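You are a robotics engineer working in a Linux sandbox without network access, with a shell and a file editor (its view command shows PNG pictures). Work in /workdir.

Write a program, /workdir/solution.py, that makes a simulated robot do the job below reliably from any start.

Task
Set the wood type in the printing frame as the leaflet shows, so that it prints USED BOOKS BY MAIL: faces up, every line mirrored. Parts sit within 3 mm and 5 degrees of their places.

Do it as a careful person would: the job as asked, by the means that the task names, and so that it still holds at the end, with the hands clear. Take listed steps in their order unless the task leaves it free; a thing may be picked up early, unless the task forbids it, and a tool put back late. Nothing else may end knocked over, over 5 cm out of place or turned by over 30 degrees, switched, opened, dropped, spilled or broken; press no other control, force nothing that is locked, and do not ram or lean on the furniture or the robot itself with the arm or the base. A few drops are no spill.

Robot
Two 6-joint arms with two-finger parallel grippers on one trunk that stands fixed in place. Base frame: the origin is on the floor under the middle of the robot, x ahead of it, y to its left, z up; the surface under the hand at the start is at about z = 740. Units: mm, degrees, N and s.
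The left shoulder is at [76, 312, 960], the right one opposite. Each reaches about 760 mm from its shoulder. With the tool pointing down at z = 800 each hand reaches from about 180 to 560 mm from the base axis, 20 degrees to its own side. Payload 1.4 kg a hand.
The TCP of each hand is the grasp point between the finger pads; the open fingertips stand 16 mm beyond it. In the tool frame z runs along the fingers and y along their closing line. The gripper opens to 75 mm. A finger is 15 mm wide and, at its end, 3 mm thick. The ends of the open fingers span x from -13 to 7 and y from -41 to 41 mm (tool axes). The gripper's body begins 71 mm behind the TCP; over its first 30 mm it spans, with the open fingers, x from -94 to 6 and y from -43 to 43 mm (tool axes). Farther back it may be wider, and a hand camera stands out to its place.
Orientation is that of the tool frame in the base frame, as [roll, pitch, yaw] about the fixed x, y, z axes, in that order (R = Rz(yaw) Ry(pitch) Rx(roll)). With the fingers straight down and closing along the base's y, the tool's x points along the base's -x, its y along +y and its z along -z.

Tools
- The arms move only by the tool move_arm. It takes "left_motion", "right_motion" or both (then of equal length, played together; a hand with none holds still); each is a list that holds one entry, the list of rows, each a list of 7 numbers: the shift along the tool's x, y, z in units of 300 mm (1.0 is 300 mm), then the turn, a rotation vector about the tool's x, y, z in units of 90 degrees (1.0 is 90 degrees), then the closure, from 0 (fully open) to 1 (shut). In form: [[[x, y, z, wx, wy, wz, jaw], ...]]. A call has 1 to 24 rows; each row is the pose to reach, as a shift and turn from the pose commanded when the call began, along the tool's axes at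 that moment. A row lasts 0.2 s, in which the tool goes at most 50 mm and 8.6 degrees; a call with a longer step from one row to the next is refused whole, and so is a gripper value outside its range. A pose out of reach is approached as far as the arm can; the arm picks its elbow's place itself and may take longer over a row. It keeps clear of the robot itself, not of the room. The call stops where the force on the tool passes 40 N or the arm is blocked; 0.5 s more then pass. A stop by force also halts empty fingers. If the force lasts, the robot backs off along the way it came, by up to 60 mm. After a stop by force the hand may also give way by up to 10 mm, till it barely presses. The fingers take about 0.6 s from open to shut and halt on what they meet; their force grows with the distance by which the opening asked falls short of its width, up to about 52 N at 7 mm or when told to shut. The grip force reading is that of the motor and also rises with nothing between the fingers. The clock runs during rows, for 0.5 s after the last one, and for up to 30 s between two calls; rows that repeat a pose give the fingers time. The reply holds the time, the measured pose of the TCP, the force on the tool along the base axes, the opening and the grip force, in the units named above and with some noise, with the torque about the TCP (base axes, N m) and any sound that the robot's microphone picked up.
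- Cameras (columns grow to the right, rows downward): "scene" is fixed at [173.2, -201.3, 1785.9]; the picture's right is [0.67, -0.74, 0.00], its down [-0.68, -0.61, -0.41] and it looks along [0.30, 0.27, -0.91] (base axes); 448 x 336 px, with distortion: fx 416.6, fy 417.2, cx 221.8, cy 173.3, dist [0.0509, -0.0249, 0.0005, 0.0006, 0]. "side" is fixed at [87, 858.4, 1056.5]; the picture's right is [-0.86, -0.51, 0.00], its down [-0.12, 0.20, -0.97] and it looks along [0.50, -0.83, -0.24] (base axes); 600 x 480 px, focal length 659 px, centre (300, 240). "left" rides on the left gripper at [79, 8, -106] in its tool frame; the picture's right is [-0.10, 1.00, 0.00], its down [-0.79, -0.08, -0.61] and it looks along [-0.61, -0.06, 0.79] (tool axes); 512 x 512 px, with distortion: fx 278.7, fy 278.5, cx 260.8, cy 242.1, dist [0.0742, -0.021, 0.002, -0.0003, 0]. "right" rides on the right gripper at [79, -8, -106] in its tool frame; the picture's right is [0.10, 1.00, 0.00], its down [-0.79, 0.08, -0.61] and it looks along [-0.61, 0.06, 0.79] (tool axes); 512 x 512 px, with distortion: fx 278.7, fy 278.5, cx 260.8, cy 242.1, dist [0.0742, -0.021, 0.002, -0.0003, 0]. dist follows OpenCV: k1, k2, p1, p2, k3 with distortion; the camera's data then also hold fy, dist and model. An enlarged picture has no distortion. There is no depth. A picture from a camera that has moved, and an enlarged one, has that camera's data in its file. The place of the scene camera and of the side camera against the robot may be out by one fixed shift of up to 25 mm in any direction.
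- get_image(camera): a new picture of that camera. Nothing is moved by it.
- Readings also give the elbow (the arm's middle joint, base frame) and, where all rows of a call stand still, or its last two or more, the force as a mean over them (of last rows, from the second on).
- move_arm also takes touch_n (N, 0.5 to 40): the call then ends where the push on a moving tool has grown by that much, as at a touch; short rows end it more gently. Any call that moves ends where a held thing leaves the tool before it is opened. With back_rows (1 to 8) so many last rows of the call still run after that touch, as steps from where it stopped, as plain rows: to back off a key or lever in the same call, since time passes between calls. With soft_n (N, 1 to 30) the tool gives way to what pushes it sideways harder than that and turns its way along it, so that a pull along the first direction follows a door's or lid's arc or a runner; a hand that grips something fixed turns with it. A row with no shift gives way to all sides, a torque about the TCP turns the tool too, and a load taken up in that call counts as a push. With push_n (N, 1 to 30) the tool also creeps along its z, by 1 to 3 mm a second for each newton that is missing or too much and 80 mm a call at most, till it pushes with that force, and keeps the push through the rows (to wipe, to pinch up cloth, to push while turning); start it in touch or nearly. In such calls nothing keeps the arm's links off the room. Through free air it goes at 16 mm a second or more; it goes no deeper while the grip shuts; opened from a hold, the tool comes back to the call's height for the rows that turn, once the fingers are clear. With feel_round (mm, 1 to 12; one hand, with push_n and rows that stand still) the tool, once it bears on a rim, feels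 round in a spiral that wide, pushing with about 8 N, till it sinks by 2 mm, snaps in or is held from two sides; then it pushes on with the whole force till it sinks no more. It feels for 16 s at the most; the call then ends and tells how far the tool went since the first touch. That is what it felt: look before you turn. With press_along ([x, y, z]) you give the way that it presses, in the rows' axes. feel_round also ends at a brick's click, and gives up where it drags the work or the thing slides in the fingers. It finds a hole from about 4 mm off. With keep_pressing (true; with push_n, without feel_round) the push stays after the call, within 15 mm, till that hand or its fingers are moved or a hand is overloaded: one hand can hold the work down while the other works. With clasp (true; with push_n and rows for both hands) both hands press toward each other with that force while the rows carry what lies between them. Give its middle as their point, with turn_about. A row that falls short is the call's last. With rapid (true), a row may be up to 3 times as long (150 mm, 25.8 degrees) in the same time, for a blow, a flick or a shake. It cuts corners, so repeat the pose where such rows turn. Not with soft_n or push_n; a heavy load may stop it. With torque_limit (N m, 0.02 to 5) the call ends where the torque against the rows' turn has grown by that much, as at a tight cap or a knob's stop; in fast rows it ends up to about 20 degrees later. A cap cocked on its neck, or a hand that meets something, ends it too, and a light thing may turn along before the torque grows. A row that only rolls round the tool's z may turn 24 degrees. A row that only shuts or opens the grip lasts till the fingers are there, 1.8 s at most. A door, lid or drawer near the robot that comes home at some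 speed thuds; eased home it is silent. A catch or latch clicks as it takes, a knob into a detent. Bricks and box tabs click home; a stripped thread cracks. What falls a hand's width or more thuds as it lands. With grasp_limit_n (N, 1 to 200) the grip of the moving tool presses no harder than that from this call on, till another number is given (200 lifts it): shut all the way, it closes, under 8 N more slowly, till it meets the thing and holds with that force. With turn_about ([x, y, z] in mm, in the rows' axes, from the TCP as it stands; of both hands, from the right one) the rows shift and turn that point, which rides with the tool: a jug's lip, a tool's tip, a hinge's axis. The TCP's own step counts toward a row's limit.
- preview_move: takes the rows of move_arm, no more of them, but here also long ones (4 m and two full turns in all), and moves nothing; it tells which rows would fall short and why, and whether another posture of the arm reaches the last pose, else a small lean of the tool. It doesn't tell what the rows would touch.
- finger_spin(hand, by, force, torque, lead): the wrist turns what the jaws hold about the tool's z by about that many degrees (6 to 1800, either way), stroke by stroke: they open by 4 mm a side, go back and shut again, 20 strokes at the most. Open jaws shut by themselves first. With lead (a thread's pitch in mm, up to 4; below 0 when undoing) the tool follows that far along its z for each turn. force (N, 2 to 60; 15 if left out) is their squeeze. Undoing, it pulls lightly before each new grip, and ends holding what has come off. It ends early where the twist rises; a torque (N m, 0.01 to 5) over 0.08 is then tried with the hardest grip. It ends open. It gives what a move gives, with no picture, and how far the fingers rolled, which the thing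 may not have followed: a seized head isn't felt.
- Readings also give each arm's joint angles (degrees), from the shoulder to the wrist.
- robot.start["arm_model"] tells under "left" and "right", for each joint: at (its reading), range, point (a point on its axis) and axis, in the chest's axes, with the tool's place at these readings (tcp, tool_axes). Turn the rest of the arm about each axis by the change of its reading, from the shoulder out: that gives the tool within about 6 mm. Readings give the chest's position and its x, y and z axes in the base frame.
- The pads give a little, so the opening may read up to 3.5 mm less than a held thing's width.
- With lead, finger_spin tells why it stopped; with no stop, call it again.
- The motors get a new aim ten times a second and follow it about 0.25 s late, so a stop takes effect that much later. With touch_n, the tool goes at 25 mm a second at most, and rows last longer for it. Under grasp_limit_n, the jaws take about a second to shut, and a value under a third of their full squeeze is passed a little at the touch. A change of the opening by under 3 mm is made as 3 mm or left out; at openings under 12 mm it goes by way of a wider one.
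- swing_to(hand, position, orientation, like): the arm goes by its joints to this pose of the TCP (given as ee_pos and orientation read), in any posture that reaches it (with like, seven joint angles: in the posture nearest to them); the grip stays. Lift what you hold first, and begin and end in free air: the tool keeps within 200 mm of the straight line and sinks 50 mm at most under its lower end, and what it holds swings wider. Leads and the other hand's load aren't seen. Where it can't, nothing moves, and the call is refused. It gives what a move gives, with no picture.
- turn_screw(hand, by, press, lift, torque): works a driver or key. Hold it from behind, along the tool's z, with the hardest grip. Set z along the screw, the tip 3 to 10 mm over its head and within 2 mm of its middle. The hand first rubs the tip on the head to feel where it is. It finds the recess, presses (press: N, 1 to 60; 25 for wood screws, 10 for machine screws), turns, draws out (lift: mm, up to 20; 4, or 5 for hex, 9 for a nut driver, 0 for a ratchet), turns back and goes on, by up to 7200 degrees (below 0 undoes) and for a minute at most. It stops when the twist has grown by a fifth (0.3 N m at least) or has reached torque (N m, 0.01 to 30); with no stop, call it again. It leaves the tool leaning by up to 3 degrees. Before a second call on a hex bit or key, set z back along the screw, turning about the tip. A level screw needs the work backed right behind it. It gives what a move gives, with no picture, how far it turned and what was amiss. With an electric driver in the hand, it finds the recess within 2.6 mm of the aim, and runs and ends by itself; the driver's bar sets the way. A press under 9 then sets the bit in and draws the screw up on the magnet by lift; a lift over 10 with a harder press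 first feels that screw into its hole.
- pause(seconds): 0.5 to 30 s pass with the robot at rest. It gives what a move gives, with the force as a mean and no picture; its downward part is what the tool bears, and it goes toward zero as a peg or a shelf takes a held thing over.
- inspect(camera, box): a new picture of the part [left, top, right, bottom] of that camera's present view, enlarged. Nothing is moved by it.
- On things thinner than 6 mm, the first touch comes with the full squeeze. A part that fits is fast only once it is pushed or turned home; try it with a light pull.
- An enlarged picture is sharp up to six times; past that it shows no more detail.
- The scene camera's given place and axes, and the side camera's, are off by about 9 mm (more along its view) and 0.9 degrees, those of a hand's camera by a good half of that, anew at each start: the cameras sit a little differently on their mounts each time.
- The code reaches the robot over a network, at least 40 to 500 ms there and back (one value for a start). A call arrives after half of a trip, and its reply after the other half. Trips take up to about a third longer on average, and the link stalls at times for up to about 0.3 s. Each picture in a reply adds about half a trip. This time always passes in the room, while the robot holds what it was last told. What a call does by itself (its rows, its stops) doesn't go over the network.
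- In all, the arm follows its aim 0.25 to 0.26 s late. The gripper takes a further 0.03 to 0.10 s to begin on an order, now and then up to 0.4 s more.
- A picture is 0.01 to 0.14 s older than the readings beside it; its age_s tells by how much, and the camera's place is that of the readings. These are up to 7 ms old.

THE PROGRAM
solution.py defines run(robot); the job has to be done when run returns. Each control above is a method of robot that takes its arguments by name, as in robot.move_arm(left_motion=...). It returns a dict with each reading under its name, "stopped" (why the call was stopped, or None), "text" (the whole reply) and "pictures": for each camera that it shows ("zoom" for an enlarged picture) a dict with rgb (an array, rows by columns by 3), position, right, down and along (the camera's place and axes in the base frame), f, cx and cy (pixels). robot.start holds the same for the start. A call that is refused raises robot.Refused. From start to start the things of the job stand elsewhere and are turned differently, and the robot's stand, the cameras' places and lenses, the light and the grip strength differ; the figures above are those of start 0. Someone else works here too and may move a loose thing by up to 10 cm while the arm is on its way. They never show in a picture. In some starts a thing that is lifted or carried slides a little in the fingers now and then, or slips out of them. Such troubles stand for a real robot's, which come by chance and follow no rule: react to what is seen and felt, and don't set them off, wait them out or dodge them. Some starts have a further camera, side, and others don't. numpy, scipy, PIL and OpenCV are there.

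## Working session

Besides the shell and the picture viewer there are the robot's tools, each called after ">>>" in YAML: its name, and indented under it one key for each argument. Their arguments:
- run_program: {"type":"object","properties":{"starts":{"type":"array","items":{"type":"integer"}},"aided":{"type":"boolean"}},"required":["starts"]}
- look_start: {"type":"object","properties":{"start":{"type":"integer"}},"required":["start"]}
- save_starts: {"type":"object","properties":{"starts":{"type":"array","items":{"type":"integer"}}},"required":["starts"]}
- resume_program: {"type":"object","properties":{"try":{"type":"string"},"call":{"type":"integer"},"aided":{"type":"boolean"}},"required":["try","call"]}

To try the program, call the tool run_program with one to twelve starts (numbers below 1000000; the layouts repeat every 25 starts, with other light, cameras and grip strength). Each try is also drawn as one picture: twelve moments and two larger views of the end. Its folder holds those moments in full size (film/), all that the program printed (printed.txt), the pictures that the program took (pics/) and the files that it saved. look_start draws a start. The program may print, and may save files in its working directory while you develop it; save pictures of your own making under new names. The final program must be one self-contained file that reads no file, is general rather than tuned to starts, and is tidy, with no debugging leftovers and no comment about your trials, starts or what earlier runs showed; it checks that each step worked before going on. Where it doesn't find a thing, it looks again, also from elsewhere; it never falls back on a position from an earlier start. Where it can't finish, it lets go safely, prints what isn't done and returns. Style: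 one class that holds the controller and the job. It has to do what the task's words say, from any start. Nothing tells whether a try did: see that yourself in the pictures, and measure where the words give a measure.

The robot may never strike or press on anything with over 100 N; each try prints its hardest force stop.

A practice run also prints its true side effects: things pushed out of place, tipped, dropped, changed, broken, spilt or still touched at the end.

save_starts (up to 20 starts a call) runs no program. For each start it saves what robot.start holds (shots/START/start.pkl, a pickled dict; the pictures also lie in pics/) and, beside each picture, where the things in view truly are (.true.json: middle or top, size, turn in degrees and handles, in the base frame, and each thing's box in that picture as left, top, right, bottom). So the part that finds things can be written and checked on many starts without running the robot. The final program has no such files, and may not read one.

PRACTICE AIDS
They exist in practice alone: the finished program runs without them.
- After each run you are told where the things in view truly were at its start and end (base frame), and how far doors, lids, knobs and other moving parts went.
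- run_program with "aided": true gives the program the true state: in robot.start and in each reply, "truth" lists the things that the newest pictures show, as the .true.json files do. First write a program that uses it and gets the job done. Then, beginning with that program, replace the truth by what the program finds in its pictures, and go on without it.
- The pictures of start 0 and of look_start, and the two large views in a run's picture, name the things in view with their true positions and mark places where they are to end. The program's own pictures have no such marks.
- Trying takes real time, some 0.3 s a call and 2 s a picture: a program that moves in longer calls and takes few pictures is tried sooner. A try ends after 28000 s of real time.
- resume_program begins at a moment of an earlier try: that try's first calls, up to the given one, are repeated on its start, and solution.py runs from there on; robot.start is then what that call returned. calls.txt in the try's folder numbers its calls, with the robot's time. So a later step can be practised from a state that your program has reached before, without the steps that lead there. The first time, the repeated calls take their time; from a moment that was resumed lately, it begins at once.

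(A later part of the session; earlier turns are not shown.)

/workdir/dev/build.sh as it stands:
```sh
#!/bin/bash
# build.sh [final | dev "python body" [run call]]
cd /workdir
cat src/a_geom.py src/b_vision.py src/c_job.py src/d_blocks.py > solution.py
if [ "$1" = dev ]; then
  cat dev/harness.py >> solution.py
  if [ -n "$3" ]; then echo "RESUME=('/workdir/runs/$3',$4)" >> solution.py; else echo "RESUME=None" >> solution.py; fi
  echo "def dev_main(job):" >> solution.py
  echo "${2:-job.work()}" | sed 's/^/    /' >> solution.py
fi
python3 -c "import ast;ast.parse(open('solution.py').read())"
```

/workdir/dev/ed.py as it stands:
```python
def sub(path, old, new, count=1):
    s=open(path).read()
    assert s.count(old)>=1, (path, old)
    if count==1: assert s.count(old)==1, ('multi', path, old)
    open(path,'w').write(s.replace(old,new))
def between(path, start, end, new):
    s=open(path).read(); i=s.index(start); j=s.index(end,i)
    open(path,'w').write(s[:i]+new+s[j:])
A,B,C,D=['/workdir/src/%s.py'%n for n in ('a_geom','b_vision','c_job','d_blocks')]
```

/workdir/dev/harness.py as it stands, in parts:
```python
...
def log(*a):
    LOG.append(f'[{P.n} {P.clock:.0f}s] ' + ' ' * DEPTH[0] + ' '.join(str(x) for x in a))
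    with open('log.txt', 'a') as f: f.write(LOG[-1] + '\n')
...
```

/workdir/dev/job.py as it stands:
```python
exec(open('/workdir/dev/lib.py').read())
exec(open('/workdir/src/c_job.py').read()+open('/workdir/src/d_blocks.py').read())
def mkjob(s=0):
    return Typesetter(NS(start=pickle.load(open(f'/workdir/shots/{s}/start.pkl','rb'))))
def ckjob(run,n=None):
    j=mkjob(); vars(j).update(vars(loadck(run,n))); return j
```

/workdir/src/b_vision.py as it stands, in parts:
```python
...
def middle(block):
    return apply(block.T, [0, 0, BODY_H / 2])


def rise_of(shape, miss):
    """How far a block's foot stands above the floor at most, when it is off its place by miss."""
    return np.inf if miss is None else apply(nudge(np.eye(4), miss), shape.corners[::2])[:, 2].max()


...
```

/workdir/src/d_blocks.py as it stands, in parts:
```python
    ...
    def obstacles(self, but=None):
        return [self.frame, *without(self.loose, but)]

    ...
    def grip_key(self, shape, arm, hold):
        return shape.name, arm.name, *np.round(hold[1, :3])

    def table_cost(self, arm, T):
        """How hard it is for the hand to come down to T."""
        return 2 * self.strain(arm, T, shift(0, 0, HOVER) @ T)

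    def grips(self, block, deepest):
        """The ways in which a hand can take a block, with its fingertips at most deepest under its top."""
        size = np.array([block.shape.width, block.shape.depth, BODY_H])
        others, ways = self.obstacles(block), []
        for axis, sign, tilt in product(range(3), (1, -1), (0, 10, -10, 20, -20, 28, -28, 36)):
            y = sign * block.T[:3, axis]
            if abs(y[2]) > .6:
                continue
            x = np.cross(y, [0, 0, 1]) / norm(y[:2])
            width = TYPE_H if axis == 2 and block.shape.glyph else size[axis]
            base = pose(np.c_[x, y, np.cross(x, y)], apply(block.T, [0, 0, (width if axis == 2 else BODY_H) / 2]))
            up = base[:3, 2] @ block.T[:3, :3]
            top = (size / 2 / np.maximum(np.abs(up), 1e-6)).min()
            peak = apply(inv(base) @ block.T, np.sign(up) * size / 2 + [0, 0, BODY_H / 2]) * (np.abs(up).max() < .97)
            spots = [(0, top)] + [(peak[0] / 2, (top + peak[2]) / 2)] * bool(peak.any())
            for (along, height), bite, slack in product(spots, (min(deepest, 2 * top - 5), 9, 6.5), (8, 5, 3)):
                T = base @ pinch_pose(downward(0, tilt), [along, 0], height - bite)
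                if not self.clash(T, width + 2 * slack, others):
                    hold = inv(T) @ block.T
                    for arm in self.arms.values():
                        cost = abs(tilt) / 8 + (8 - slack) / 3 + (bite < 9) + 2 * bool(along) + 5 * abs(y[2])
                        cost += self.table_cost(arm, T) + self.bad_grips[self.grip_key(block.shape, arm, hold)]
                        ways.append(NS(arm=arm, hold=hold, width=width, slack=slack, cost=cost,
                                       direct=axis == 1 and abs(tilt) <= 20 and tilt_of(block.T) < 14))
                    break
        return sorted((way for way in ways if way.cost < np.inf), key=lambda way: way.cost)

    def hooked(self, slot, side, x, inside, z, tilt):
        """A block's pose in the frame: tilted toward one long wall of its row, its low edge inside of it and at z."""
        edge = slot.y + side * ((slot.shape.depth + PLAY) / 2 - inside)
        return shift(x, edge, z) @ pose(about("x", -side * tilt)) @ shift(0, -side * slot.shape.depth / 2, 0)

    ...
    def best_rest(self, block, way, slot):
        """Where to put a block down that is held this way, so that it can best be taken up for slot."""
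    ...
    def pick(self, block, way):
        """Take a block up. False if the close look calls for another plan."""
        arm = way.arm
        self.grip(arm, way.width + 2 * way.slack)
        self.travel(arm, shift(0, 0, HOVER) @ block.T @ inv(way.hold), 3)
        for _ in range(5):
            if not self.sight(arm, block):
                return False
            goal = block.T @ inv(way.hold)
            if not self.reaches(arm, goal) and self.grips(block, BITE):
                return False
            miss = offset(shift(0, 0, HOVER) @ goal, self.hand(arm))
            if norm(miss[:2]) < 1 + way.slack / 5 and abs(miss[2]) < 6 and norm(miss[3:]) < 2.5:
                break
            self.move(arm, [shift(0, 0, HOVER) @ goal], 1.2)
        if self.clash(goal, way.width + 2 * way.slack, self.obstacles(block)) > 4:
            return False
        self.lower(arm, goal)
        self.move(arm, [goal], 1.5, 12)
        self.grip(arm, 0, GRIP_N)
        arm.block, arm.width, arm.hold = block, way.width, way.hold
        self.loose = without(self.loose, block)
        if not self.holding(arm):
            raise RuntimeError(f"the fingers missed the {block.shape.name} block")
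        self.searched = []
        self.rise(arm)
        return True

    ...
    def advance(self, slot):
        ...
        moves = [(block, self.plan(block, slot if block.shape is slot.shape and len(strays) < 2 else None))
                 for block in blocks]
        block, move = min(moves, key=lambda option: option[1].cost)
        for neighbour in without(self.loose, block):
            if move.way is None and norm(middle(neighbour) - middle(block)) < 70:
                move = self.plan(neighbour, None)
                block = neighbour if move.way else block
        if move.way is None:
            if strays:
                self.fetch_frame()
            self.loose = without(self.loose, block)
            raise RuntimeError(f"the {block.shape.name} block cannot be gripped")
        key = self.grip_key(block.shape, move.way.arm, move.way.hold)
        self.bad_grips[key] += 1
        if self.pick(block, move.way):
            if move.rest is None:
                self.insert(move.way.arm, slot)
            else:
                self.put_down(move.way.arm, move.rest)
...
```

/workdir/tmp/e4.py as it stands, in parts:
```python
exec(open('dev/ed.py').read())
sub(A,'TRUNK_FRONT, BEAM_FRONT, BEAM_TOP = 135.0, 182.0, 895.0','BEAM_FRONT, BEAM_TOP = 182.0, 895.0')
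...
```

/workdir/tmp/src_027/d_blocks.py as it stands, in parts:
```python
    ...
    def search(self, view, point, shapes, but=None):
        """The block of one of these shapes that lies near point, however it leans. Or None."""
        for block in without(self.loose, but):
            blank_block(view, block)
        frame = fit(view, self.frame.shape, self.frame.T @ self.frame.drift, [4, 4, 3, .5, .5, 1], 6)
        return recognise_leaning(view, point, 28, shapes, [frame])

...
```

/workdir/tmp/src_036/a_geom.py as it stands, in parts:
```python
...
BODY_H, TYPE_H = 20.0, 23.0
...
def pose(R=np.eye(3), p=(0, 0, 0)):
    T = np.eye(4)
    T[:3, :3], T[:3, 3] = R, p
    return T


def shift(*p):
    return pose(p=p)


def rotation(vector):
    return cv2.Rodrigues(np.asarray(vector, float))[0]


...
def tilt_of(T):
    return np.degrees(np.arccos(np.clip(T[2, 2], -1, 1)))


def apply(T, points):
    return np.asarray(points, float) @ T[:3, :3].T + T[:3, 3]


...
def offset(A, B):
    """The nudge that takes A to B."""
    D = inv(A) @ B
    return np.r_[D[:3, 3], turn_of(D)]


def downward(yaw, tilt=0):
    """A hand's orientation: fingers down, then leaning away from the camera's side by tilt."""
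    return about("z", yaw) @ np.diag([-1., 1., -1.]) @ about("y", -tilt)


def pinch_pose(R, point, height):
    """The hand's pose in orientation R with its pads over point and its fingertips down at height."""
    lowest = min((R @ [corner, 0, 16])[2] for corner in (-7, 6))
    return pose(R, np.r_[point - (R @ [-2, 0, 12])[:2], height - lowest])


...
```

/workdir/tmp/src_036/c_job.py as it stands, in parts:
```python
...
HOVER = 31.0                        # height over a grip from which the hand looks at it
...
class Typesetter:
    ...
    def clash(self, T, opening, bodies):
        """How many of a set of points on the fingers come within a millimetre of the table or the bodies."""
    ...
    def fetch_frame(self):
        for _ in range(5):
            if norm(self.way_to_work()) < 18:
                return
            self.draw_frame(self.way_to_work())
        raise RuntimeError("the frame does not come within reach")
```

```bash
cd /workdir && grep -E '!! |\] advance|leaning|unseat|\] +press|take_stock$|\] +pick |put_down|draw_frame|cost=|sight |-> (True|False)' runs/037_start130/log.txt | grep -v -E 'CK|right \{shape=(star|D|E|S|U) ' | cut -c1-180 | head -64
```

```text
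[885 0s] advance slot(star,-67,59)
[885 0s]   -> {cost=8.15 way={arm=left hold=<[-2.   0.  29.5] ty180.0 t0.1> width=48.00 slack=3 cost=3.86 direct=True} rest=<[371.  235.  740.1] y-180.0 t0.1>}
[885 0s]  pick {shape=large S T=<[484.1  36.2 753.5] y-154.7 t13.9> score=0.92 gain=564.57} {arm=left hold=<[-2.   0.  29.5] ty180.0 t0.1> width=48.00 slack=3 cost=3.86 direct=True
[889 1871s]   sight left {shape=large S T=<[484.1  36.2 753.5] y-154.7 t13.9> score=0.92 gain=564.57}
[890 1871s]    -> True
[893 1877s]   sight left {shape=large S T=<[482.8  35.4 753. ] y-154.8 t14.0> score=0.92 gain=564.57}
[894 1877s]    -> True
[894 1877s]   -> False
[894 1877s] advance slot(star,-67,59)
[894 1877s]   -> {cost=inf way=None rest=None}
[894 1877s]   draw_frame [-50.9   0.    0. ]
[894 1877s]     -> [left,{cost=53.81 key=[frame,32,0,0] x=32.41 y=0.00 T=<[395.4  -4.4 776.2] ty-154.8 t0.0> route=[-50.9   0.    0. ] width=48 opening=57.00}]
[915 1917s]  !! advance RuntimeError('the large S block cannot be gripped')
[915 1917s] take_stock
[947 2002s]    leaning [941, 943, 945, 947] [378.9 -64.2 766. ] [large S] -> {shape=large S T=<[384.8 -53.1 745.4] y-62.4 t11.2> score=0.59 gain=144.81} 12 s
[949 2022s] advance slot(star,-67,59)
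[949 2022s]   -> {cost=inf way=None rest=None}
[949 2022s]  !! advance RuntimeError('the large S block cannot be gripped')
[949 2022s] take_stock
[977 2095s]    leaning [971, 973, 975, 977] [419.4 -44.7 766. ] [large S] -> {shape=large S T=<[400.8 -50.7 744.7] y116.8 t19.1> score=0.54 gain=157.19} 12 s
[988 2138s]    leaning [982, 984, 986, 988] [351.9 -50.7 766. ] [large S] -> None 11 s
[1000 2186s]    leaning [994, 996, 998, 1000] [330.9  15.3 766. ] [large S] -> {shape=large S T=<[330.9   3.5 760.7] y-51.3 t91.6> score=0.44 gain=180.59} 11 s
[1002 2205s] advance slot(star,-67,59)
[1002 2205s]   -> {cost=37.43 way={arm=left hold=<[-11.8 -11.5  27. ] y104.5 t90.0> width=23.00 slack=8 cost=3.14 direct=False} rest=<[371.  235.  760.1] y-75.5 t90.0>}
[1002 2205s]  pick {shape=large S T=<[330.9   3.5 760.7] y-51.3 t91.6> score=0.44 gain=180.59} {arm=left hold=<[-11.8 -11.5  27. ] y104.5 t90.0> width=23.00 slack=8 cost=3.14 direc
[1005 2213s]   sight left {shape=large S T=<[330.9   3.5 760.7] y-51.3 t91.6> score=0.44 gain=180.59}
[1006 2213s]    !! sight RuntimeError('the large S block is no longer where it lay')
[1006 2213s]   !! pick RuntimeError('the large S block is no longer where it lay')
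[1006 2213s]  !! advance RuntimeError('the large S block is no longer where it lay')
[1006 2213s] take_stock
[1040 2299s]    leaning [1032, 1035, 1038, 1040] [452.4  19.8 766. ] [large S] -> {shape=large S T=<[446.9  30.8 753.7] y-155.0 t13.7> score=0.90 gain=606.30} 11 s
[1042 2319s] advance slot(star,-67,59)
[1042 2319s]   -> {cost=9.22 way={arm=left hold=<[-2.1 -0.  29.5] ty-180.0 t0.4> width=48.00 slack=3 cost=4.85 direct=True} rest=<[371.  235.  740.1] y180.0 t0.4>}
[1042 2319s]  pick {shape=large S T=<[446.9  30.8 753.7] y-155.0 t13.7> score=0.90 gain=606.30} {arm=left hold=<[-2.1 -0.  29.5] ty-180.0 t0.4> width=48.00 slack=3 cost=4.85 direct
[1044 2326s]   sight left {shape=large S T=<[446.9  30.8 753.7] y-155.0 t13.7> score=0.90 gain=606.30}
[1045 2326s]    -> True
[1049 2333s]   sight left {shape=large S T=<[446.1  29.7 752.6] y-155.1 t14.1> score=0.90 gain=606.30}
[1050 2333s]    -> True
[1050 2333s]   -> False
[1050 2333s] advance slot(star,-67,59)
[1050 2333s]   -> {cost=inf way=None rest=None}
[1050 2333s]  !! advance RuntimeError('the large S block cannot be gripped')
[1050 2333s] take_stock
[1082 2414s]    leaning [1076, 1078, 1080, 1082] [359.4  25.8 766. ] [large S] -> None 10 s
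[1094 2456s]    leaning [1087, 1090, 1092, 1094] [303.9   1.8 766. ] [large S] -> {shape=large S T=<[326.7   0.8 756.4] y-64.0 t90.5> score=0.66 gain=239.26} 10 s
[1096 2475s] advance slot(star,-67,59)
[1096 2475s]   -> {cost=19.10 way={arm=left hold=<[-4.9  0.  27.9] y-0.0 t117.5> width=48.00 slack=8 cost=3.63 direct=False} rest=<[230.  -47.  748.3] y30.0 t34.5>}
[1096 2475s]  pick {shape=large S T=<[326.7   0.8 756.4] y-64.0 t90.5> score=0.66 gain=239.26} {arm=left hold=<[-4.9  0.  27.9] y-0.0 t117.5> width=48.00 slack=8 cost=3.63 direct=F
[1098 2482s]   sight left {shape=large S T=<[326.7   0.8 756.4] y-64.0 t90.5> score=0.66 gain=239.26}
[1099 2482s]    !! sight RuntimeError('the large S block is no longer where it lay')
[1099 2482s]   !! pick RuntimeError('the large S block is no longer where it lay')
[1099 2482s]  !! advance RuntimeError('the large S block is no longer where it lay')
[1099 2482s] take_stock
[1131 2562s]    leaning [1124, 1127, 1129, 1131] [432.9  43.8 766. ] [large S] -> {shape=large S T=<[446.   30.8 753.4] y-155.0 t13.6> score=0.94 gain=605.49} 11 s
[1133 2582s] advance slot(star,-67,59)
[1133 2582s]   -> {cost=10.17 way={arm=left hold=<[-2.   0.  29.5] ty-180.0 t0.3> width=48.00 slack=3 cost=5.84 direct=True} rest=<[371.  235.  740.1] y180.0 t0.3>}
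[1133 2582s]  pick {shape=large S T=<[446.   30.8 753.4] y-155.0 t13.6> score=0.94 gain=605.49} {arm=left hold=<[-2.   0.  29.5] ty-180.0 t0.3> width=48.00 slack=3 cost=5.84 direct
[1135 2589s]   sight left {shape=large S T=<[446.   30.8 753.4] y-155.0 t13.6> score=0.94 gain=605.49}
[1136 2589s]    -> True
[1136 2589s]   -> False
[1136 2589s] advance slot(star,-67,59)
[1136 2589s]   -> {cost=inf way=None rest=None}
[1136 2589s]  !! advance RuntimeError('the large S block cannot be gripped')
[1136 2589s] take_stock
```

```bash
cd /workdir && cat > tmp/t6.py <<'E'
exec(open('/workdir/dev/job.py').read())
np.set_printoptions(precision=1,suppress=True)
j=ckjob('037_start130',1050)
b=[b for b in j.loose if b.shape.name=='large S'][0]
print([(x.shape.name,middle(x)) for x in j.loose]); print('in frame',offset(j.frame.T,b.T))
for sign,tilt,bite,slack in product((1,),(0,10,-10,20),(11,6.5),(8,5,3)):
    y=sign*b.T[:3,1]; x=np.cross(y,[0,0,1])/norm(y[:2]); base=pose(np.c_[x,y,np.cross(x,y)],apply(b.T,[0,0,10]))
    T=base@pinch_pose(downward(0,tilt),[0,0],10.3-bite)
    print(tilt,bite,slack,j.clash(T,48+2*slack,j.obstacles(b)),[round(j.table_cost(a,T),1) for a in j.arms.values()],apply(inv(j.frame.T)@T,[[0,24+slack,16],[0,-24-slack,16]]).ravel())
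print(len(j.grips(b,11)),len(j.grips(b,15)))
for w in j.grips(b,15)[:4]: print(w.arm.name,w.slack,w.cost,j.best_rest(b,w,None).cost)
E
python3 tmp/t6.py
```

```text
Traceback (most recent call last):
  File "/workdir/tmp/t6.py", line 4, in <module>
    b=[b for b in j.loose if b.shape.name=='large S'][0]
      ~~~~~~~~~~~~~~~~~~~~~~~~~~~~~~~~~~~~~~~~~~~~~~~^^^
IndexError: list index out of range
```

```bash
cd /workdir && sed -i "s/j=ckjob('037_start130',1050)/j=ckjob('037_start130',1042); [setattr(b,'T',pose(b.T[:3,:3],[446.1,29.7,752.6])) for b in j.loose if b.shape.name=='large S']/" tmp/t6.py && python3 tmp/t6.py
```

```text
[('D', array([275.3, 140.3, 750. ])), ('star', array([ 323.6, -141.4,  750. ])), ('large S', array([445. ,  31.8, 762.3]))]
in frame [-66.7   1.5  12.6  13.7   0.4   0.4]
0 11 8 30 [inf, inf] [-68.9  30.4  29.2 -68.5 -31.8  14. ]
0 11 5 18 [inf, inf] [-68.8  27.5  28.5 -68.5 -28.8  14.7]
0 11 3 18 [inf, inf] [-68.8  25.6  28.  -68.5 -26.9  15.2]
0 6.5 8 18 [inf, inf] [-68.9  29.3  33.6 -68.4 -32.8  18.4]
0 6.5 5 6 [inf, inf] [-68.8  26.4  32.8 -68.5 -29.9  19.1]
0 6.5 3 6 [inf, inf] [-68.8  24.5  32.4 -68.5 -28.   19.6]
10 11 8 22 [inf, inf] [-68.1  30.2  30.2 -67.7 -32.   15. ]
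10 11 5 14 [inf, inf] [-68.1  27.3  29.5 -67.7 -29.1  15.7]
10 11 3 13 [inf, inf] [-68.1  25.3  29.  -67.8 -27.1  16.2]
10 6.5 8 10 [inf, inf] [-68.1  29.1  34.6 -67.7 -33.1  19.4]
10 6.5 5 3 [inf, inf] [-68.1  26.2  33.9 -67.7 -30.2  20.1]
10 6.5 3 1 [inf, inf] [-68.1  24.2  33.4 -67.8 -28.2  20.6]
-10 11 8 26 [inf, inf] [-69.5  30.1  30.4 -69.1 -32.1  15.2]
-10 11 5 17 [inf, inf] [-69.5  27.2  29.7 -69.1 -29.1  15.9]
-10 11 3 15 [inf, inf] [-69.5  25.3  29.2 -69.1 -27.2  16.4]
-10 6.5 8 12 [inf, inf] [-69.5  29.   34.7 -69.1 -33.1  19.5]
-10 6.5 5 3 [inf, inf] [-69.5  26.1  34.  -69.1 -30.2  20.3]
-10 6.5 3 1 [inf, inf] [-69.5  24.2  33.5 -69.1 -28.3  20.7]
20 11 8 20 [inf, inf] [-67.4  29.9  31.2 -67.  -32.2  16. ]
20 11 5 12 [inf, inf] [-67.3  27.   30.5 -67.  -29.3  16.7]
20 11 3 12 [inf, inf] [-67.3  25.1  30.  -67.  -27.4  17.2]
20 6.5 8 9 [inf, inf] [-67.4  28.9  35.5 -67.  -33.3  20.4]
20 6.5 5 1 [inf, inf] [-67.3  25.9  34.8 -67.  -30.4  21.1]
20 6.5 3 1 [inf, inf] [-67.3  24.   34.4 -67.  -28.4  21.5]
0 0
```

```bash
cd /workdir && python3 - <<'E'
exec(open('dev/ed.py').read())
sub(D,'''            if strays:
                self.fetch_frame()
''','')
sub(B,'''def rise_of(shape, miss):''','''def righted(block, axis):
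    """A block's pose once it is turned about its middle till that axis of it is level."""
    way = block.T[:3, axis]
    turn = rotation(-np.arcsin(way[2]) * np.cross(way, [0, 0, 1]) / norm(way[:2]))
    return pose(turn, middle(block) - turn @ middle(block)) @ block.T


def rise_of(shape, miss):''')
between(D,'    def grips(self, block, deepest):','    def hooked(','''    def grips(self, block, deepest):
        """The ways in which a hand can take a block, with its fingertips at most deepest under its top.

        A block that leans can also be taken with level fingers, which right it as they shut.
        """
        size, slopes = np.array([block.shape.width, block.shape.depth, BODY_H]), np.abs(block.T[2, :3])
        stances = [(axis, block.T, 5 * slope) for axis, slope in enumerate(slopes) if slope < .6]
        stances += [(axis, righted(block, axis), 16 * slope) for axis, slope in enumerate(slopes) if .1 < slope < .4]
        others, ways = self.obstacles(block), []
        for (axis, stance, risk), sign, tilt in product(stances, (1, -1), (0, 10, -10, 20, -20, 28, -28, 36)):
            y = sign * stance[:3, axis]
            x = np.cross(y, [0, 0, 1]) / norm(y[:2])
            width = TYPE_H if axis == 2 and block.shape.glyph else size[axis]
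            base = pose(np.c_[x, y, np.cross(x, y)], apply(stance, [0, 0, (width if axis == 2 else BODY_H) / 2]))
            up = base[:3, 2] @ stance[:3, :3]
            top = (size / 2 / np.maximum(np.abs(up), 1e-6)).min()
            peak = apply(inv(base) @ stance, np.sign(up) * size / 2 + [0, 0, BODY_H / 2]) * (np.abs(up).max() < .97)
            spots = [(0, top)] + [(peak[0] / 2, (top + peak[2]) / 2)] * bool(peak.any())
            for (along, height), bite, slack in product(spots, (min(deepest, 2 * top - 5), 9, 6.5), (8, 5, 3)):
                T = base @ pinch_pose(downward(0, tilt), [along, 0], height - bite)
                if not self.clash(T, width + 2 * slack, others):
                    hold = inv(T) @ stance
                    for arm in self.arms.values():
                        cost = abs(tilt) / 8 + (8 - slack) / 3 + (bite < 9) + 2 * bool(along) + risk
                        cost += self.table_cost(arm, T) + self.bad_grips[self.grip_key(block.shape, arm, hold)]
                        ways.append(NS(arm=arm, approach=inv(block.T) @ T, hold=hold, width=width, slack=slack,
                                       cost=cost, direct=axis == 1 and abs(tilt) <= 20 and tilt_of(stance) < 14))
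                    break
        return sorted((way for way in ways if way.cost < np.inf), key=lambda way: way.cost)

''')
sub(D,'shift(0, 0, HOVER) @ block.T @ inv(way.hold), 3)','shift(0, 0, HOVER) @ block.T @ way.approach, 3)')
sub(D,'goal = block.T @ inv(way.hold)','goal = block.T @ way.approach')
E
grep -n "way.hold" src/d_blocks.py | cut -c1-150; awk 'length>120' src/*.py; python3 tmp/t6.py | tail -5;  dev/build.sh dev 'try: job.set_type()
except RuntimeError as e: print(e); job.shaken = True; job.work()' 036_start130 885
```

```text
243:        rests = list(self.resting_poses(block, way.hold))
249:            rest.cost += self.table_cost(way.arm, rest.T @ inv(way.hold))
260:            cost = way.cost + self.slot_cost(way.arm, way.hold, slot) if way.direct else np.inf
325:        arm.block, arm.width, arm.hold = block, way.width, way.hold
552:        key = self.grip_key(block.shape, move.way.arm, move.way.hold)
11 10
left 8 4.797800105965678 1.3664680654418444
right 8 5.773064199508906 1.5286318047986347
left 8 6.047800105965678 1.3664680654418444
right 8 6.297800105965678 1.5286318047983098
```

>>> resume_program:
  try: "runs/036_start130"
  call: 885

```text
start 130: the program ran to its end; ended at 3375 s after 640 calls; force stops 0; side effects: none; picture: runs/038_start130/film.png
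truly, at the start (base frame, mm): printing frame middle [525.0, 8.0, 749.0], turned -152.0 degrees; star block middle [635.0, 270.0, 756.0], turned -89.0 degrees; letter u block middle [530.0, 288.0, 756.0], turned 93.0 degrees; letter s block middle [475.0, 198.0, 756.0], turned -90.0 degrees; letter e block middle [555.0, 342.0, 756.0], turned -88.0 degrees; letter d block middle [468.0, -302.0, 756.0], turned -91.0 degrees; star block middle [632.0, -238.0, 756.0], turned -91.0 degrees; large letter b block middle [475.0, 342.0, 756.0], turned -87.0 degrees; large letter o block middle [552.0, -234.0, 756.0], turned -97.0 degrees; large letter o block middle [555.0, 198.0, 756.0], turned -95.0 degrees; large letter k block middle [465.0, -374.0, 756.0], turned -89.0 degrees; large letter s block middle [635.0, 342.0, 756.0], turned -89.0 degrees; letter b block middle [475.0, 270.0, 756.0], turned -87.0 degrees; letter y block middle [472.0, -231.0, 756.0], turned -94.0 degrees; blank block middle [548.0, -306.0, 754.0], turned -92.0 degrees; letter m block middle [635.0, 198.0, 756.0], turned -93.0 degrees
truly, at the end (base frame, mm): printing frame middle [510.0, 15.0, 749.0], turned -155.0 degrees; star block middle [475.0, -67.0, 758.0], turned -155.0 degrees; letter u block middle [502.0, -54.0, 758.0], turned -155.0 degrees; letter s block middle [525.0, -43.0, 758.0], turned -155.0 degrees; letter e block middle [546.0, -33.0, 758.0], turned -155.0 degrees; letter d block middle [567.0, -23.0, 758.0], turned -155.0 degrees; star block middle [594.0, -11.0, 758.0], turned -155.0 degrees; large letter b block middle [450.0, -14.0, 758.0], turned -155.0 degrees; large letter o block middle [512.0, 16.0, 758.0], turned -155.0 degrees; large letter o block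 middle [480.0, 1.0, 758.0], turned -155.0 degrees; large letter k block middle [544.0, 30.0, 758.0], turned -155.0 degrees; large letter s block middle [572.0, 43.0, 758.0], turned -155.0 degrees; letter b block middle [422.0, 37.0, 758.0], turned -155.0 degrees; letter y block middle [445.0, 48.0, 758.0], turned -155.0 degrees; blank block middle [463.0, 57.0, 756.0], turned -155.0 degrees; letter m block middle [485.0, 67.0, 758.0], turned -155.0 degrees
the D block sits too deep between the fingers
Taking stock again: the left arm stopped: stopped in row 5 (left hand): the held thing left the tool; the commanded pose is now the measured one.
The type is set, and the frame stands 14 mm from where it stood.
set 18 real 916 s; calls 1525 ; mishaps 5
```

```bash
cd /workdir && grep -E '!! |\] advance|leaning|unseat|\] +press|take_stock$|\] +pick |put_down|draw_frame|hold \[|grip .*\(0' runs/038_start130/log.txt | grep -v -E 'CK' | cut -c1-175 | sed 's/approach=<[^>]*>//' | head -44
```

```text
[885 0s] advance slot(star,-67,59)
[885 0s]  pick {shape=large S T=<[484.1  36.2 753.5] y-154.7 t13.9> score=0.92 gain=564.57} {arm=left  hold=<[-2.   0.  29.5] ty180.0 t
[892 1874s] advance slot(star,-67,59)
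[892 1874s]  pick {shape=large S T=<[483.1  35.3 752.7] y-154.9 t14.1> score=0.92 gain=564.57} {arm=left  hold=<[ 0.8  0.  28.1] ty-18
[898 1884s]   grip left (0, 20) 49.9 15.7
[899 1886s]  put_down left <[371.  235.  740.1] y180.0 t0.0>
[901 1890s]   hold [  0.8  -0.  -28.1   0.  -10.   -0. ] score 0.28 16
[930 1981s] advance slot(star,-67,59)
[930 1981s]  pick {shape=star T=<[ 323.6 -141.4  740. ] y179.7 t0.0> score=0.92 gain=834.96} {arm=right  hold=<[ 3.3 -0.  26.6] ty-180
[938 2003s]   grip right (0, 20) 35.4 17.4
[941 2010s]     hold [  3.4  -0.2 -26.2   0.4 -21.5   0.1] score 0.93 8
[946 2017s]     hold [  3.9  -0.2 -25.7   0.5 -21.4   0.1] score 0.94 8
[948 2023s]    hold [  3.8  -0.3 -25.7   0.2 -21.1   0.3] score 0.88 8
[952 2029s] advance slot(D,-38,59)
[952 2029s]  unseat slot(E,-14,59)
[952 2029s]  pick {shape=E T=<[459.3 -39.1 747. ] y-154.8 t0.0>} {arm=right  hold=<[ 1.3  0.  30.5] ty180.0 t10.0> width=36.00 slack=
[962 2045s]   grip right (0, 20) 35.4 16.4
[963 2047s]  put_down right <[ 324. -141.  740.] y-90.0 t0.0>
[965 2051s]   hold [  2.9  -1.5 -29.    0.1 -11.3  -0.6] score 0.84 16
[970 2059s] advance slot(D,-38,59)
[970 2059s]  pick {shape=D T=<[275.3 140.3 740. ] y-120.0 t0.0>} {arm=right  hold=<[ 0.5  0.  26.1] ty-180.0 t10.0> width=36.00 slack
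[976 2070s]   grip right (0, 20) 35.7 15.9
[980 2078s]     hold [ -1.2  -0.7 -23.9  -0.4 -10.8   0. ] score 1.0 9
[982 2081s]     hold [ -0.8  -0.9 -24.   -0.7 -10.8   0.3] score 1.0 8
[985 2086s]     hold [ -1.8  -0.9 -23.4  -1.  -10.7   0.4] score 0.99 8
[985 2086s]   !! insert RuntimeError('the D block sits too deep between the fingers')
[985 2086s]  !! advance RuntimeError('the D block sits too deep between the fingers')
[985 2086s] take_stock
[986 2089s]   put_down right <[277.  -47.  740.4] y-119.5 t1.0>
[989 2095s]    hold [ -1.3  -1.1 -24.3  -0.6 -10.6   0. ] score 0.84 16
[1034 2222s] advance slot(D,-38,59)
[1034 2222s]  pick {shape=D T=<[277.7 -48.2 740. ] y-119.6 t0.0>} {arm=right  hold=<[ 0.5  0.  26.1] ty-180.0 t10.0> width=36.00 slack
[1042 2243s]   grip right (0, 20) 35.4 16.3
[1046 2251s]     hold [  1.1  -0.7 -24.2  -0.7 -11.3   0.3] score 0.99 8
[1051 2259s]     hold [  1.2  -1.3 -24.4  -0.9 -11.3   0.5] score 1.0 8
[1056 2266s]     hold [  1.2  -0.8 -24.   -1.1 -11.3   0.4] score 1.0 8
[1058 2272s]    hold [  1.3  -0.8 -24.5  -0.9 -11.4   0.3] score 0.98 8
[1062 2278s] advance slot(E,-14,59)
[1062 2278s]  unseat slot(S,9,59)
[1062 2278s]  pick {shape=S T=<[438.7 -48.5 747. ] y-154.8 t0.0>} {arm=right  hold=<[-2.  -0.  29.5] ty180.0 t0.0> width=36.00 slack=8 
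[1068 2290s]   grip right (0, 20) 35.4 16.9
[1069 2291s]  put_down right <[ 324. -282.  740.] y180.0 t0.0>
[1072 2298s]   hold [ -2.3  -0.2 -30.1  -0.3  -0.4   0.1] score 0.87 1
[1077 2305s] advance slot(E,-14,59)
```

```bash
cd /workdir && python3 - <<'E'
exec(open('dev/ed.py').read())
between(D,'    def grips(self, block, deepest):','    def hooked(','''    def grips(self, block, deepest):
        """The ways in which a hand can take a block, with its fingertips at most deepest under its top.

        The fingers shut square to two of its faces, or else level across a block that leans.
        """
        size, slopes = np.array([block.shape.width, block.shape.depth, BODY_H]), np.abs(block.T[2, :3])
        closings = [(axis, False) for axis in range(3) if slopes[axis] < .6]
        closings += [(axis, True) for axis in range(2) if .1 < slopes[axis] < .4]
        others, ways = self.obstacles(block), []
        for (axis, level), sign, tilt in product(closings, (1, -1), (0, 10, -10, 20, -20, 28, -28, 36)):
            stance = righted(block, axis) if level else block.T
            y = sign * stance[:3, axis]
            x = np.cross(y, [0, 0, 1]) / norm(y[:2])
            width = TYPE_H if axis == 2 and block.shape.glyph else size[axis] + 8 * level * slopes[axis]
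            base = pose(np.c_[x, y, np.cross(x, y)], apply(stance, [0, 0, (width if axis == 2 else BODY_H) / 2]))
            up = base[:3, 2] @ stance[:3, :3]
            top = (size / 2 / np.maximum(np.abs(up), 1e-6)).min()
            peak = apply(inv(base) @ stance, np.sign(up) * size / 2 + [0, 0, BODY_H / 2]) * (np.abs(up).max() < .97)
            spots = [(0, top)] + [(peak[0] / 2, (top + peak[2]) / 2)] * bool(peak.any())
            direct = axis == 1 and not level and abs(tilt) <= 20 and tilt_of(block.T) < 14
            for (along, height), bite, slack in product(spots, (min(deepest, 2 * top - 5), 9, 6.5), (8, 5, 3)):
                T = base @ pinch_pose(downward(0, tilt), [along, 0], height - bite)
                if not self.clash(T, width + 2 * slack, others):
                    hold = inv(T) @ block.T
                    cost = abs(tilt) / 8 + (8 - slack) / 3 + (bite < 9) + 2 * (bool(along) + level) + 5 * slopes[axis]
                    for arm in self.arms.values():
                        effort = self.table_cost(arm, T) + self.bad_grips[self.grip_key(block.shape, arm, hold)]
                        ways.append(NS(arm=arm, hold=hold, width=width, slack=slack, cost=cost + effort, direct=direct))
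                    break
        return sorted((way for way in ways if way.cost < np.inf), key=lambda way: way.cost)

''')
sub(D,'shift(0, 0, HOVER) @ block.T @ way.approach, 3)','shift(0, 0, HOVER) @ block.T @ inv(way.hold), 3)')
sub(D,'goal = block.T @ way.approach','goal = block.T @ inv(way.hold)')
E
awk 'length>120' src/*.py; python3 tmp/t6.py | tail -5; grep -h -o "!! advance RuntimeError('the [a-zA-Z ]* block [a-z ]*" runs/0{29,30,31,32,36}_*/log.txt | sed 's/.*block//' | sort | uniq -c;  dev/build.sh dev 'for _ in range(3): job.advance(job.due()[0])' 036_start130 885
```

```text
11 10
left 8 4.186812533114274 5.820450511384007
right 8 5.162076626657503 5.985351161546293
left 8 5.436812533114274 5.823187422189503
right 8 5.686812533114274 5.985351161546293
      3  cannot be brought over its slot
     13  cannot be gripped
     19  is no longer where it lay
      5  is not seen between the fingers
      8  is not seen to sit in its slot
     16  is not to be seen
      1  is out of reach
      7  sits too deep between the fingers
```

>>> resume_program:
  try: "runs/036_start130"
  call: 885

```text
start 130: the program ran to its end; ended at 1938 s after 41 calls; force stops 0; side effects: none; picture: runs/039_start130/film.png
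truly, at the start (base frame, mm): printing frame middle [525.0, 8.0, 749.0], turned -152.0 degrees; star block middle [635.0, 270.0, 756.0], turned -89.0 degrees; letter u block middle [530.0, 288.0, 756.0], turned 93.0 degrees; letter s block middle [475.0, 198.0, 756.0], turned -90.0 degrees; letter e block middle [555.0, 342.0, 756.0], turned -88.0 degrees; letter d block middle [468.0, -302.0, 756.0], turned -91.0 degrees; star block middle [632.0, -238.0, 756.0], turned -91.0 degrees; large letter b block middle [475.0, 342.0, 756.0], turned -87.0 degrees; large letter o block middle [552.0, -234.0, 756.0], turned -97.0 degrees; large letter o block middle [555.0, 198.0, 756.0], turned -95.0 degrees; large letter k block middle [465.0, -374.0, 756.0], turned -89.0 degrees; large letter s block middle [635.0, 342.0, 756.0], turned -89.0 degrees; letter b block middle [475.0, 270.0, 756.0], turned -87.0 degrees; letter y block middle [472.0, -231.0, 756.0], turned -94.0 degrees; blank block middle [548.0, -306.0, 754.0], turned -92.0 degrees; letter m block middle [635.0, 198.0, 756.0], turned -93.0 degrees
truly, at the end (base frame, mm): printing frame middle [419.0, 9.0, 749.0], turned -155.0 degrees; star block middle [384.0, -72.0, 758.0], turned -155.0 degrees; letter u block middle [411.0, -59.0, 758.0], turned -155.0 degrees; letter s block middle [435.0, -48.0, 758.0], turned -155.0 degrees; letter e block middle [457.0, -38.0, 758.0], turned -154.0 degrees; letter d block middle [272.0, 137.0, 752.0], turned -120.0 degrees; star block middle [505.0, -15.0, 758.0], turned -154.0 degrees; large letter b block middle [359.0, -19.0, 758.0], turned -155.0 degrees; large letter o block middle [389.0, -5.0, 758.0], turned -155.0 degrees; large letter o block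 middle [421.0, 10.0, 758.0], turned -154.0 degrees; large letter k block middle [452.0, 25.0, 758.0], turned -154.0 degrees; large letter s block middle [373.0, 240.0, 752.0], turned -180.0 degrees; letter b block middle [331.0, 32.0, 758.0], turned -155.0 degrees; letter y block middle [354.0, 43.0, 758.0], turned -155.0 degrees; blank block middle [372.0, 52.0, 756.0], turned -155.0 degrees; letter m block middle [394.0, 62.0, 758.0], turned -155.0 degrees
set 16 real 42 s; calls 926 ; mishaps 0
```

```bash
cd /workdir && cut -c1-200 runs/039_start130/log.txt | grep -v -E 'CK|look ' | head -50
```

```text
[885 0s] advance slot(star,-67,59)
[885 0s]  plan {shape=large S T=<[484.1  36.2 753.5] y-154.7 t13.9> score=0.92 gain=564.57} None
[885 0s]   -> {cost=8.15 way={arm=left hold=<[-2.   0.  29.5] ty180.0 t0.1> width=48.00 slack=3 cost=3.86 direct=True} rest=<[371.  235.  740.1] y-180.0 t0.1>}
[885 0s]  pick {shape=large S T=<[484.1  36.2 753.5] y-154.7 t13.9> score=0.92 gain=564.57} {arm=left hold=<[-2.   0.  29.5] ty180.0 t0.1> width=48.00 slack=3 cost=3.86 direct=True}
[886 1861s]   grip left (np.float64(54.0),) 53.6 0.1
[887 1865s]   drive right 14 <[ 260. -400.  910.] ty0.0 t0.0> miss [0.8 2.5 1.4] [-0.  -0.3 -0.3] lead [-1.2 -1.3  0.4  0.1  0.1  0.2] F [1.3, 0.2, 0.5] w 52.5
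[889 1871s]   drive left 20 <[479.3  41.7 813.1] ty25.3 t13.9> miss [-0.9  1.8  0.6] [ 0.1 -0.1 -0.2] lead [ 0.3 -1.8 -0.3 -0.3  0.1  0.1] F [-0.1, 0.9, -0.2] w 53.6
[889 1871s]   sight left {shape=large S T=<[484.1  36.2 753.5] y-154.7 t13.9> score=0.92 gain=564.57}
[890 1871s]    -> True
[891 1874s]   drive left 1 <[477.9  41.1 812.2] ty25.2 t14.1> miss [-0.3  0.2 -0.3] [-0.2  0.2 -0.1] lead [ 0.5 -2.  -0.  -0.  -0.   0.2] F [-1.0, -0.2, 0.2] w 53.6
[891 1874s]   sight left {shape=large S T=<[482.8  35.4 752.6] y-154.8 t14.1> score=0.92 gain=564.57}
[892 1874s]    -> True
[892 1874s]   -> False
[892 1874s] advance slot(star,-67,59)
[892 1874s]  plan {shape=large S T=<[483.   35.2 752.6] y-154.9 t14.1> score=0.92 gain=564.57} None
[892 1874s]   -> {cost=14.45 way={arm=left hold=<[ 0.8 -2.4 27.8] ty178.7 t17.2> width=49.95 slack=8 cost=5.47 direct=False} rest=<[371.  235.  745.9] y-180.0 t14.1>}
[892 1874s]  pick {shape=large S T=<[483.   35.2 752.6] y-154.9 t14.1> score=0.92 gain=564.57} {arm=left hold=<[ 0.8 -2.4 27.8] ty178.7 t17.2> width=49.95 slack=8 cost=5.47 direct=False}
[893 1876s]   grip left (np.float64(65.95417459570179),) 65.8 0.0
[894 1878s]   drive left 6 <[478.3  35.6 811.1] ty25.1 t10.0> miss [ 0.5 -1.7  0.3] [-0.3 -0.1 -0.1] lead [ 0.  -0.3 -0.3  0.2  0.1  0.4] F [-0.3, 0.4, 0.3] w 65.8
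[894 1878s]   sight left {shape=large S T=<[483.   35.2 752.6] y-154.9 t14.1> score=0.92 gain=564.57}
[895 1878s]    -> True
[896 1881s]   drive left 1 <[479.5  37.1 810.9] ty25.2 t10.2> miss [-0.4 -0.8 -0.7] [ 0.3 -0.   0.1] lead [ 0.4  0.5  0.5 -0.1  0.1  0.3] F [-1.3, 0.2, 0.2] w 65.8
[896 1881s]   sight left {shape=large S T=<[484.2  36.8 752.4] y-154.8 t13.9> score=0.92 gain=564.57}
[897 1881s]    -> True
[898 1883s]   drive left 2 <[479.5  37.1 780.1] ty25.2 t10.2> miss [0.  0.1 0.7] [-0.1  0.1  0.5] lead [ 0.4  0.5  0.5 -0.1  0.1  0.3] F [0.0, 0.2, 0.4] w 65.8
[899 1884s]   drive left 1 <[479.5  37.1 780.1] ty25.2 t10.2> miss [0.  0.2 0.7] [-0.1  0.1  0.5] lead [ 0.4  0.3 -0.2  0.  -0.  -0.2] F [-1.1, 0.1, 0.4] w 65.8
[900 1886s]   grip left (0, 20) 49.3 16.9
[901 1888s]   drive left 1 <[478.9  38.8 819.2] ty25.5 t9.9> miss [ 1.  -0.4 -2.1] [ 0.  -0.1  0. ] lead [-0.6  0.6  1.9  0.   0.1 -0.2] F [1.0, -0.9, 0.7] w 49.3
[901 1888s]   -> True
[901 1888s]  put_down left <[371.  235.  745.9] y-180.0 t14.1>
[902 1893s]   drive left 17 <[366.9 237.4 804.4] ty-0.0 t10.0> miss [-1.6  0.8  2.3] [ 0.2 -0.  -0.2] lead [ 1.  -0.2 -0.5 -0.2  0.1 -0. ] F [0.0, 0.3, 0.1] w 49.3
[903 1893s]   hold [ -0.6   3.2 -27.2  13.  -10.6   1. ] score 0.82 16
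[904 1895s]   drive left 1 <[366.9 237.4 777.3] ty-0.0 t10.0> miss [-0.1  0.2  0.2] [-0.1 -0.2 -0. ] lead [ 1.  -0.2 -0.5 -0.2  0.1 -0. ] F [-0.9, -0.2, 0.2] w 49.3
[905 1896s]   drive left 1 <[366.9 237.4 773.8] ty-0.0 t10.0> miss [ 0.   0.9 -0.3] [-0.1  0.  -0. ] lead [ 1.  -0.2 -0.5 -0.2  0.1 -0. ] F [-1.6, 0.1, 0.0] w 49.3
[906 1898s]   drive left 1 <[366.9 237.4 770.8] ty-0.0 t10.0> miss [0.4 0.3 1.1] [-0.1  0.  -0.1] lead [ 1.  -0.2 -0.5 -0.2  0.1 -0. ] F [-0.4, 1.0, 2.6] w 49.3
[906 1898s]   release left 8
[907 1899s]    grip left (np.float64(65.95417459570179),) 66.4 0.0
[908 1900s]    drive left 1 <[367.6 238.1 802.9] ty-0.1 t9.9> miss [ 0.5 -0.  -0.7] [-0.  -0.1 -0. ] lead [ 0.5 -0.1  0.2 -0.1  0.2 -0. ] F [-0.8, 0.3, -0.2] w 66.4
[908 1900s] advance slot(star,-67,59)
[908 1900s]  plan {shape=star T=<[ 323.6 -141.4  740. ] y179.7 t0.0> score=0.92 gain=834.96} slot(star,-67,59)
[908 1900s]   -> {cost=3.86 way={arm=right hold=<[ 3.3 -0.  26.6] ty-180.0 t20.0> width=36.00 slack=8 cost=3.86 direct=True} rest=None}
[908 1900s]  pick {shape=star T=<[ 323.6 -141.4  740. ] y179.7 t0.0> score=0.92 gain=834.96} {arm=right hold=<[ 3.3 -0.  26.6] ty-180.0 t20.0> width=36.00 slack=8 cost=3.86 direct=True}
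[909 1902s]   grip right (np.float64(52.0),) 52.5 0.0
[910 1906s]   drive left 11 <[260. 400. 910.] ty0.0 t0.0> miss [-0.1 -0.2 -0.2] [0.3 0.1 0.2] lead [ 0.6  0.1  0.4 -0.4  0.  -0.2] F [1.0, -0.9, -1.3] w 66.4
[911 1910s]   drive right 14 <[ 317.6 -141.3  797.1] ty-0.3 t20.0> miss [-0.5 -0.5  0.8] [-0.2  0.3  0.4] lead [-0.7 -0.7 -0.4  0.3 -0.1 -0.2] F [0.0, 0.0, 0.2] w 52.5
[911 1910s]   sight right {shape=star T=<[ 323.6 -141.4  740. ] y179.7 t0.0> score=0.92 gain=834.96}
[912 1910s]    -> True
[913 1912s]   drive right 2 <[ 318.6 -140.7  766.9] ty-0.2 t20.0> miss [-1. -1. -0.] [ 0.1  0.1 -0.4] lead [-0.7 -0.7 -0.4  0.3 -0.1 -0.2] F [-0.7, 0.1, 0.4] w 52.5
[914 1913s]   drive right 1 <[ 318.6 -140.7  766.9] ty-0.2 t20.0> miss [-1. -1. -0.] [ 0.1  0.1 -0.4] lead [ 0.3  0.3 -0.4  0.2 -0.2  0.2] F [-0.8, 0.4, 0.9] w 52.5
[915 1915s]   grip right (0, 20) 35.4 17.1
```

```bash
cd /workdir && cat > tmp/t7.py <<'E'
exec(open('/workdir/dev/job.py').read())
import re,glob,os
np.set_printoptions(precision=1,suppress=True)
for run in sorted(glob.glob('/workdir/runs/029_*')+glob.glob('/workdir/runs/03[0126]_*')):
    R=os.path.basename(run); L=open(run+'/log.txt').read().split('\n')
    for i,l in enumerate(L):
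        if '!! advance' in l and 'cannot be gripped' in l:
            n=int(re.match(r'\[(\d+)',l)[1]); name=re.search(r"the (.*) block",l)[1]
            p=[x for x in L[i-8:i] if ' plan {shape='+name+' ' in x][0]
            m=re.search(r'T=<\[(.*?)\] y(\S+) t([\d.]+)>',p); xyz=np.array(m[1].split(),float)
            ks=sorted(k for k in (int(f.split('_')[-1][:-4]) for f in glob.glob(run+'/ck_*.pkl')) if k<n)
            out=None
            for k in ks[::-1][:3]:
                j=ckjob(R,k); bs=[b for b in j.loose if b.shape.name==name and norm(b.T[:3,3]-xyz)<6]
                if bs:
                    b=bs[0]; b.T[:3,3]=xyz; out=(offset(j.frame.T,b.T),len(j.grips(b,15)),round(getattr(b,'score',0),2)); break
            print(R,n,name,xyz,m[2],m[3],out)
E
python3 tmp/t7.py; grep -H "too deep" runs/0{29,30,31,32,36}_*/log.txt | grep '!! advance' | cut -c1-120
```

```text
029_start32 1159 Y [211.9 -72.5 743.4] -96.6 0.5 (array([ -10.9, -314.2,    3.5,    0.5,   -0. ,  -22.8]), 0, np.float64(0.99))
029_start32 1189 Y [211.8 -72.5 743. ] -96.6 0.6 (array([ -10.9, -314.3,    3.1,    0.6,   -0. ,  -22.8]), 0, np.float64(1.0))
029_start32 1219 Y [211.8 -72.5 743. ] -96.6 0.5 (array([ -10.9, -314.3,    3.1,    0.5,   -0. ,  -22.8]), 0, np.float64(1.0))
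029_start32 1249 Y [211.8 -72.5 743. ] -96.6 0.5 (array([ -10.9, -314.3,    3.1,    0.5,    0. ,  -22.8]), 0, np.float64(1.0))
029_start32 1279 Y [211.8 -72.5 743.1] -96.6 0.6 (array([ -10.9, -314.3,    3.2,    0.6,   -0. ,  -22.8]), 0, np.float64(1.0))
029_start32 1309 Y [211.8 -72.5 743. ] -96.6 0.6 (array([ -10.9, -314.3,    3.1,    0.6,    0. ,  -22.8]), 0, np.float64(1.0))
029_start32 1339 Y [211.8 -72.5 743. ] -96.6 0.6 (array([ -10.9, -314.3,    3.1,    0.6,    0. ,  -22.8]), 0, np.float64(1.0))
030_start50 633 A [347.6 -40.1 745.7] 3.0 0.5 None
032_start100 760 L [363.5  11.7 759. ] 96.2 107.8 None
032_start100 849 L [366.6  -8.4 755.3] -84.2 73.9 None
036_start130 892 large S [483.3  36.  752.6] -154.8 14.0 (array([-66.4,   0.9,  12.6,  13.9,   0.1,   0.1]), 7, np.float64(0.92))
036_start130 934 large S [483.3  35.2 753. ] -155.0 14.3 (array([-66.2,   1.8,  13. ,  13.6,  -0. ,   0.1]), 7, np.float64(0.93))
036_start130 995 large S [482.8  37.1 753.1] -154.7 13.6 None
runs/029_start29/log.txt:[383 776s]  !! advance RuntimeError('the large O block sits too deep between the fingers')
runs/030_start59/log.txt:[226 493s]  !! advance RuntimeError('the S block sits too deep between the fingers')
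runs/031_start75/log.txt:[577 1028s]  !! advance RuntimeError('the A block sits too deep between the fingers')
runs/031_start76/log.txt:[210 382s]  !! advance RuntimeError('the E block sits too deep between the fingers')
runs/031_start80/log.txt:[312 532s]  !! advance RuntimeError('the star block sits too deep between the fingers')
runs/031_start84/log.txt:[148 265s]  !! advance RuntimeError('the star block sits too deep between the fingers')
runs/032_start109/log.txt:[439 797s]  !! advance RuntimeError('the large O block sits too deep between the fingers')
```

```bash
cd /workdir && grep -E '!! (advance|drive|draw)|DROP|\] advance|\] +pick |put_down|draw_frame|leaning|identify.*shape=Y' runs/029_start32/log.txt | grep -v CK | awk -F'[][ ]' '$2>900 && $2<1165' | cut -c1-190 | head -40; cat runs/029_start32/printed.txt | head -20
```

```text
[926 1860s]  !! advance RuntimeError('the blank block is not seen between the fingers')
[927 1865s]   put_down right <[230.  -47.  740.1] y-119.0 t0.5>
[972 2002s] advance slot(M,-2,-59)
[972 2002s]  !! advance RuntimeError('the M block is not to be seen')
[992 2057s]    identify [212.1 -72.  739.9] {shape=Y T=<[211.9 -72.5 743.4] y-96.6 t0.5> score=0.99} [('Y', 36, -97, 0.99)]
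[1005 2086s]    leaning [999, 1001, 1003, 1005] [247.8 -24.  765.9] [M] -> {shape=M T=<[243.6 -25.6 742.3] y-120.9 t0.5> score=0.93 gain=391.99} 11 s
[1030 2180s] advance slot(M,-2,-59)
[1030 2180s]  pick {shape=M T=<[243.6 -25.6 742.3] y-120.9 t0.5> score=0.93 gain=391.99} {arm=right hold=<[-3.7 -0.  21.7] ty-180.0 t9.8> width=36.00 slack=8 cost=1.29 direct=True}
[1044 2212s]  put_down right <[324. -47. 740.] y180.0 t0.2>
[1045 2215s]    !! drive RuntimeError('the right arm stopped: stopped in row 12 (right hand): the held thing left the tool; the commanded pose is now the measured one')
[1045 2215s]   !! put_down RuntimeError('the right arm stopped: stopped in row 12 (right hand): the held thing left the tool; the commanded pose is now the measured one')
[1045 2215s]  !! advance RuntimeError('the right arm stopped: stopped in row 12 (right hand): the held thing left the tool; the commanded pose is now the measured one')
[1088 2343s] advance slot(M,-2,-59)
[1088 2343s]  pick {shape=M T=<[337.  -19.5 744.7] y-176.1 t1.3> score=0.99} {arm=right hold=<[-2.2  0.  25. ] ty180.0 t0.9> width=36.00 slack=8 cost=1.08 direct=True}
[1113 2397s] advance slot(blank,22,-59)
[1113 2397s]  pick {shape=blank T=<[229.7 -48.3 739.9] y-119.2 t0.0>} {arm=right hold=<[-5.6  0.  21.8] ty-180.0 t20.0> width=36.00 slack=8 cost=3.50 direct=True}
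[1125 2421s]  put_down right <[371.  -94.  739.9] y-60.0 t0.0>
[1132 2432s] advance slot(blank,22,-59)
[1132 2432s]  pick {shape=blank T=<[372.2 -96.8 739.9] y-59.8 t0.0>} {arm=right hold=<[-2.  0. 25.] ty0.0 t0.0> width=36.00 slack=8 cost=0.00 direct=True}
[1159 2483s] advance slot(Y,43,-59)
[1159 2483s]  !! advance RuntimeError('the Y block cannot be gripped')
Taking stock again: the large B block is no longer where it lay.
Taking stock again: the blank block is not seen between the fingers.
Taking stock again: the M block is not to be seen.
Taking stock again: the right arm stopped: stopped in row 12 (right hand): the held thing left the tool; the commanded pose is now the measured one.
Taking stock again: the Y block cannot be gripped.
Taking stock again: the Y block cannot be gripped.
Taking stock again: the Y block cannot be gripped.
Taking stock again: the Y block cannot be gripped.
Taking stock again: the Y block cannot be gripped.
Taking stock again: the Y block cannot be gripped.
Taking stock again: the Y block cannot be gripped.
Not set: Y
set 17 real 2191 s; calls 1343 ; mishaps 18
```

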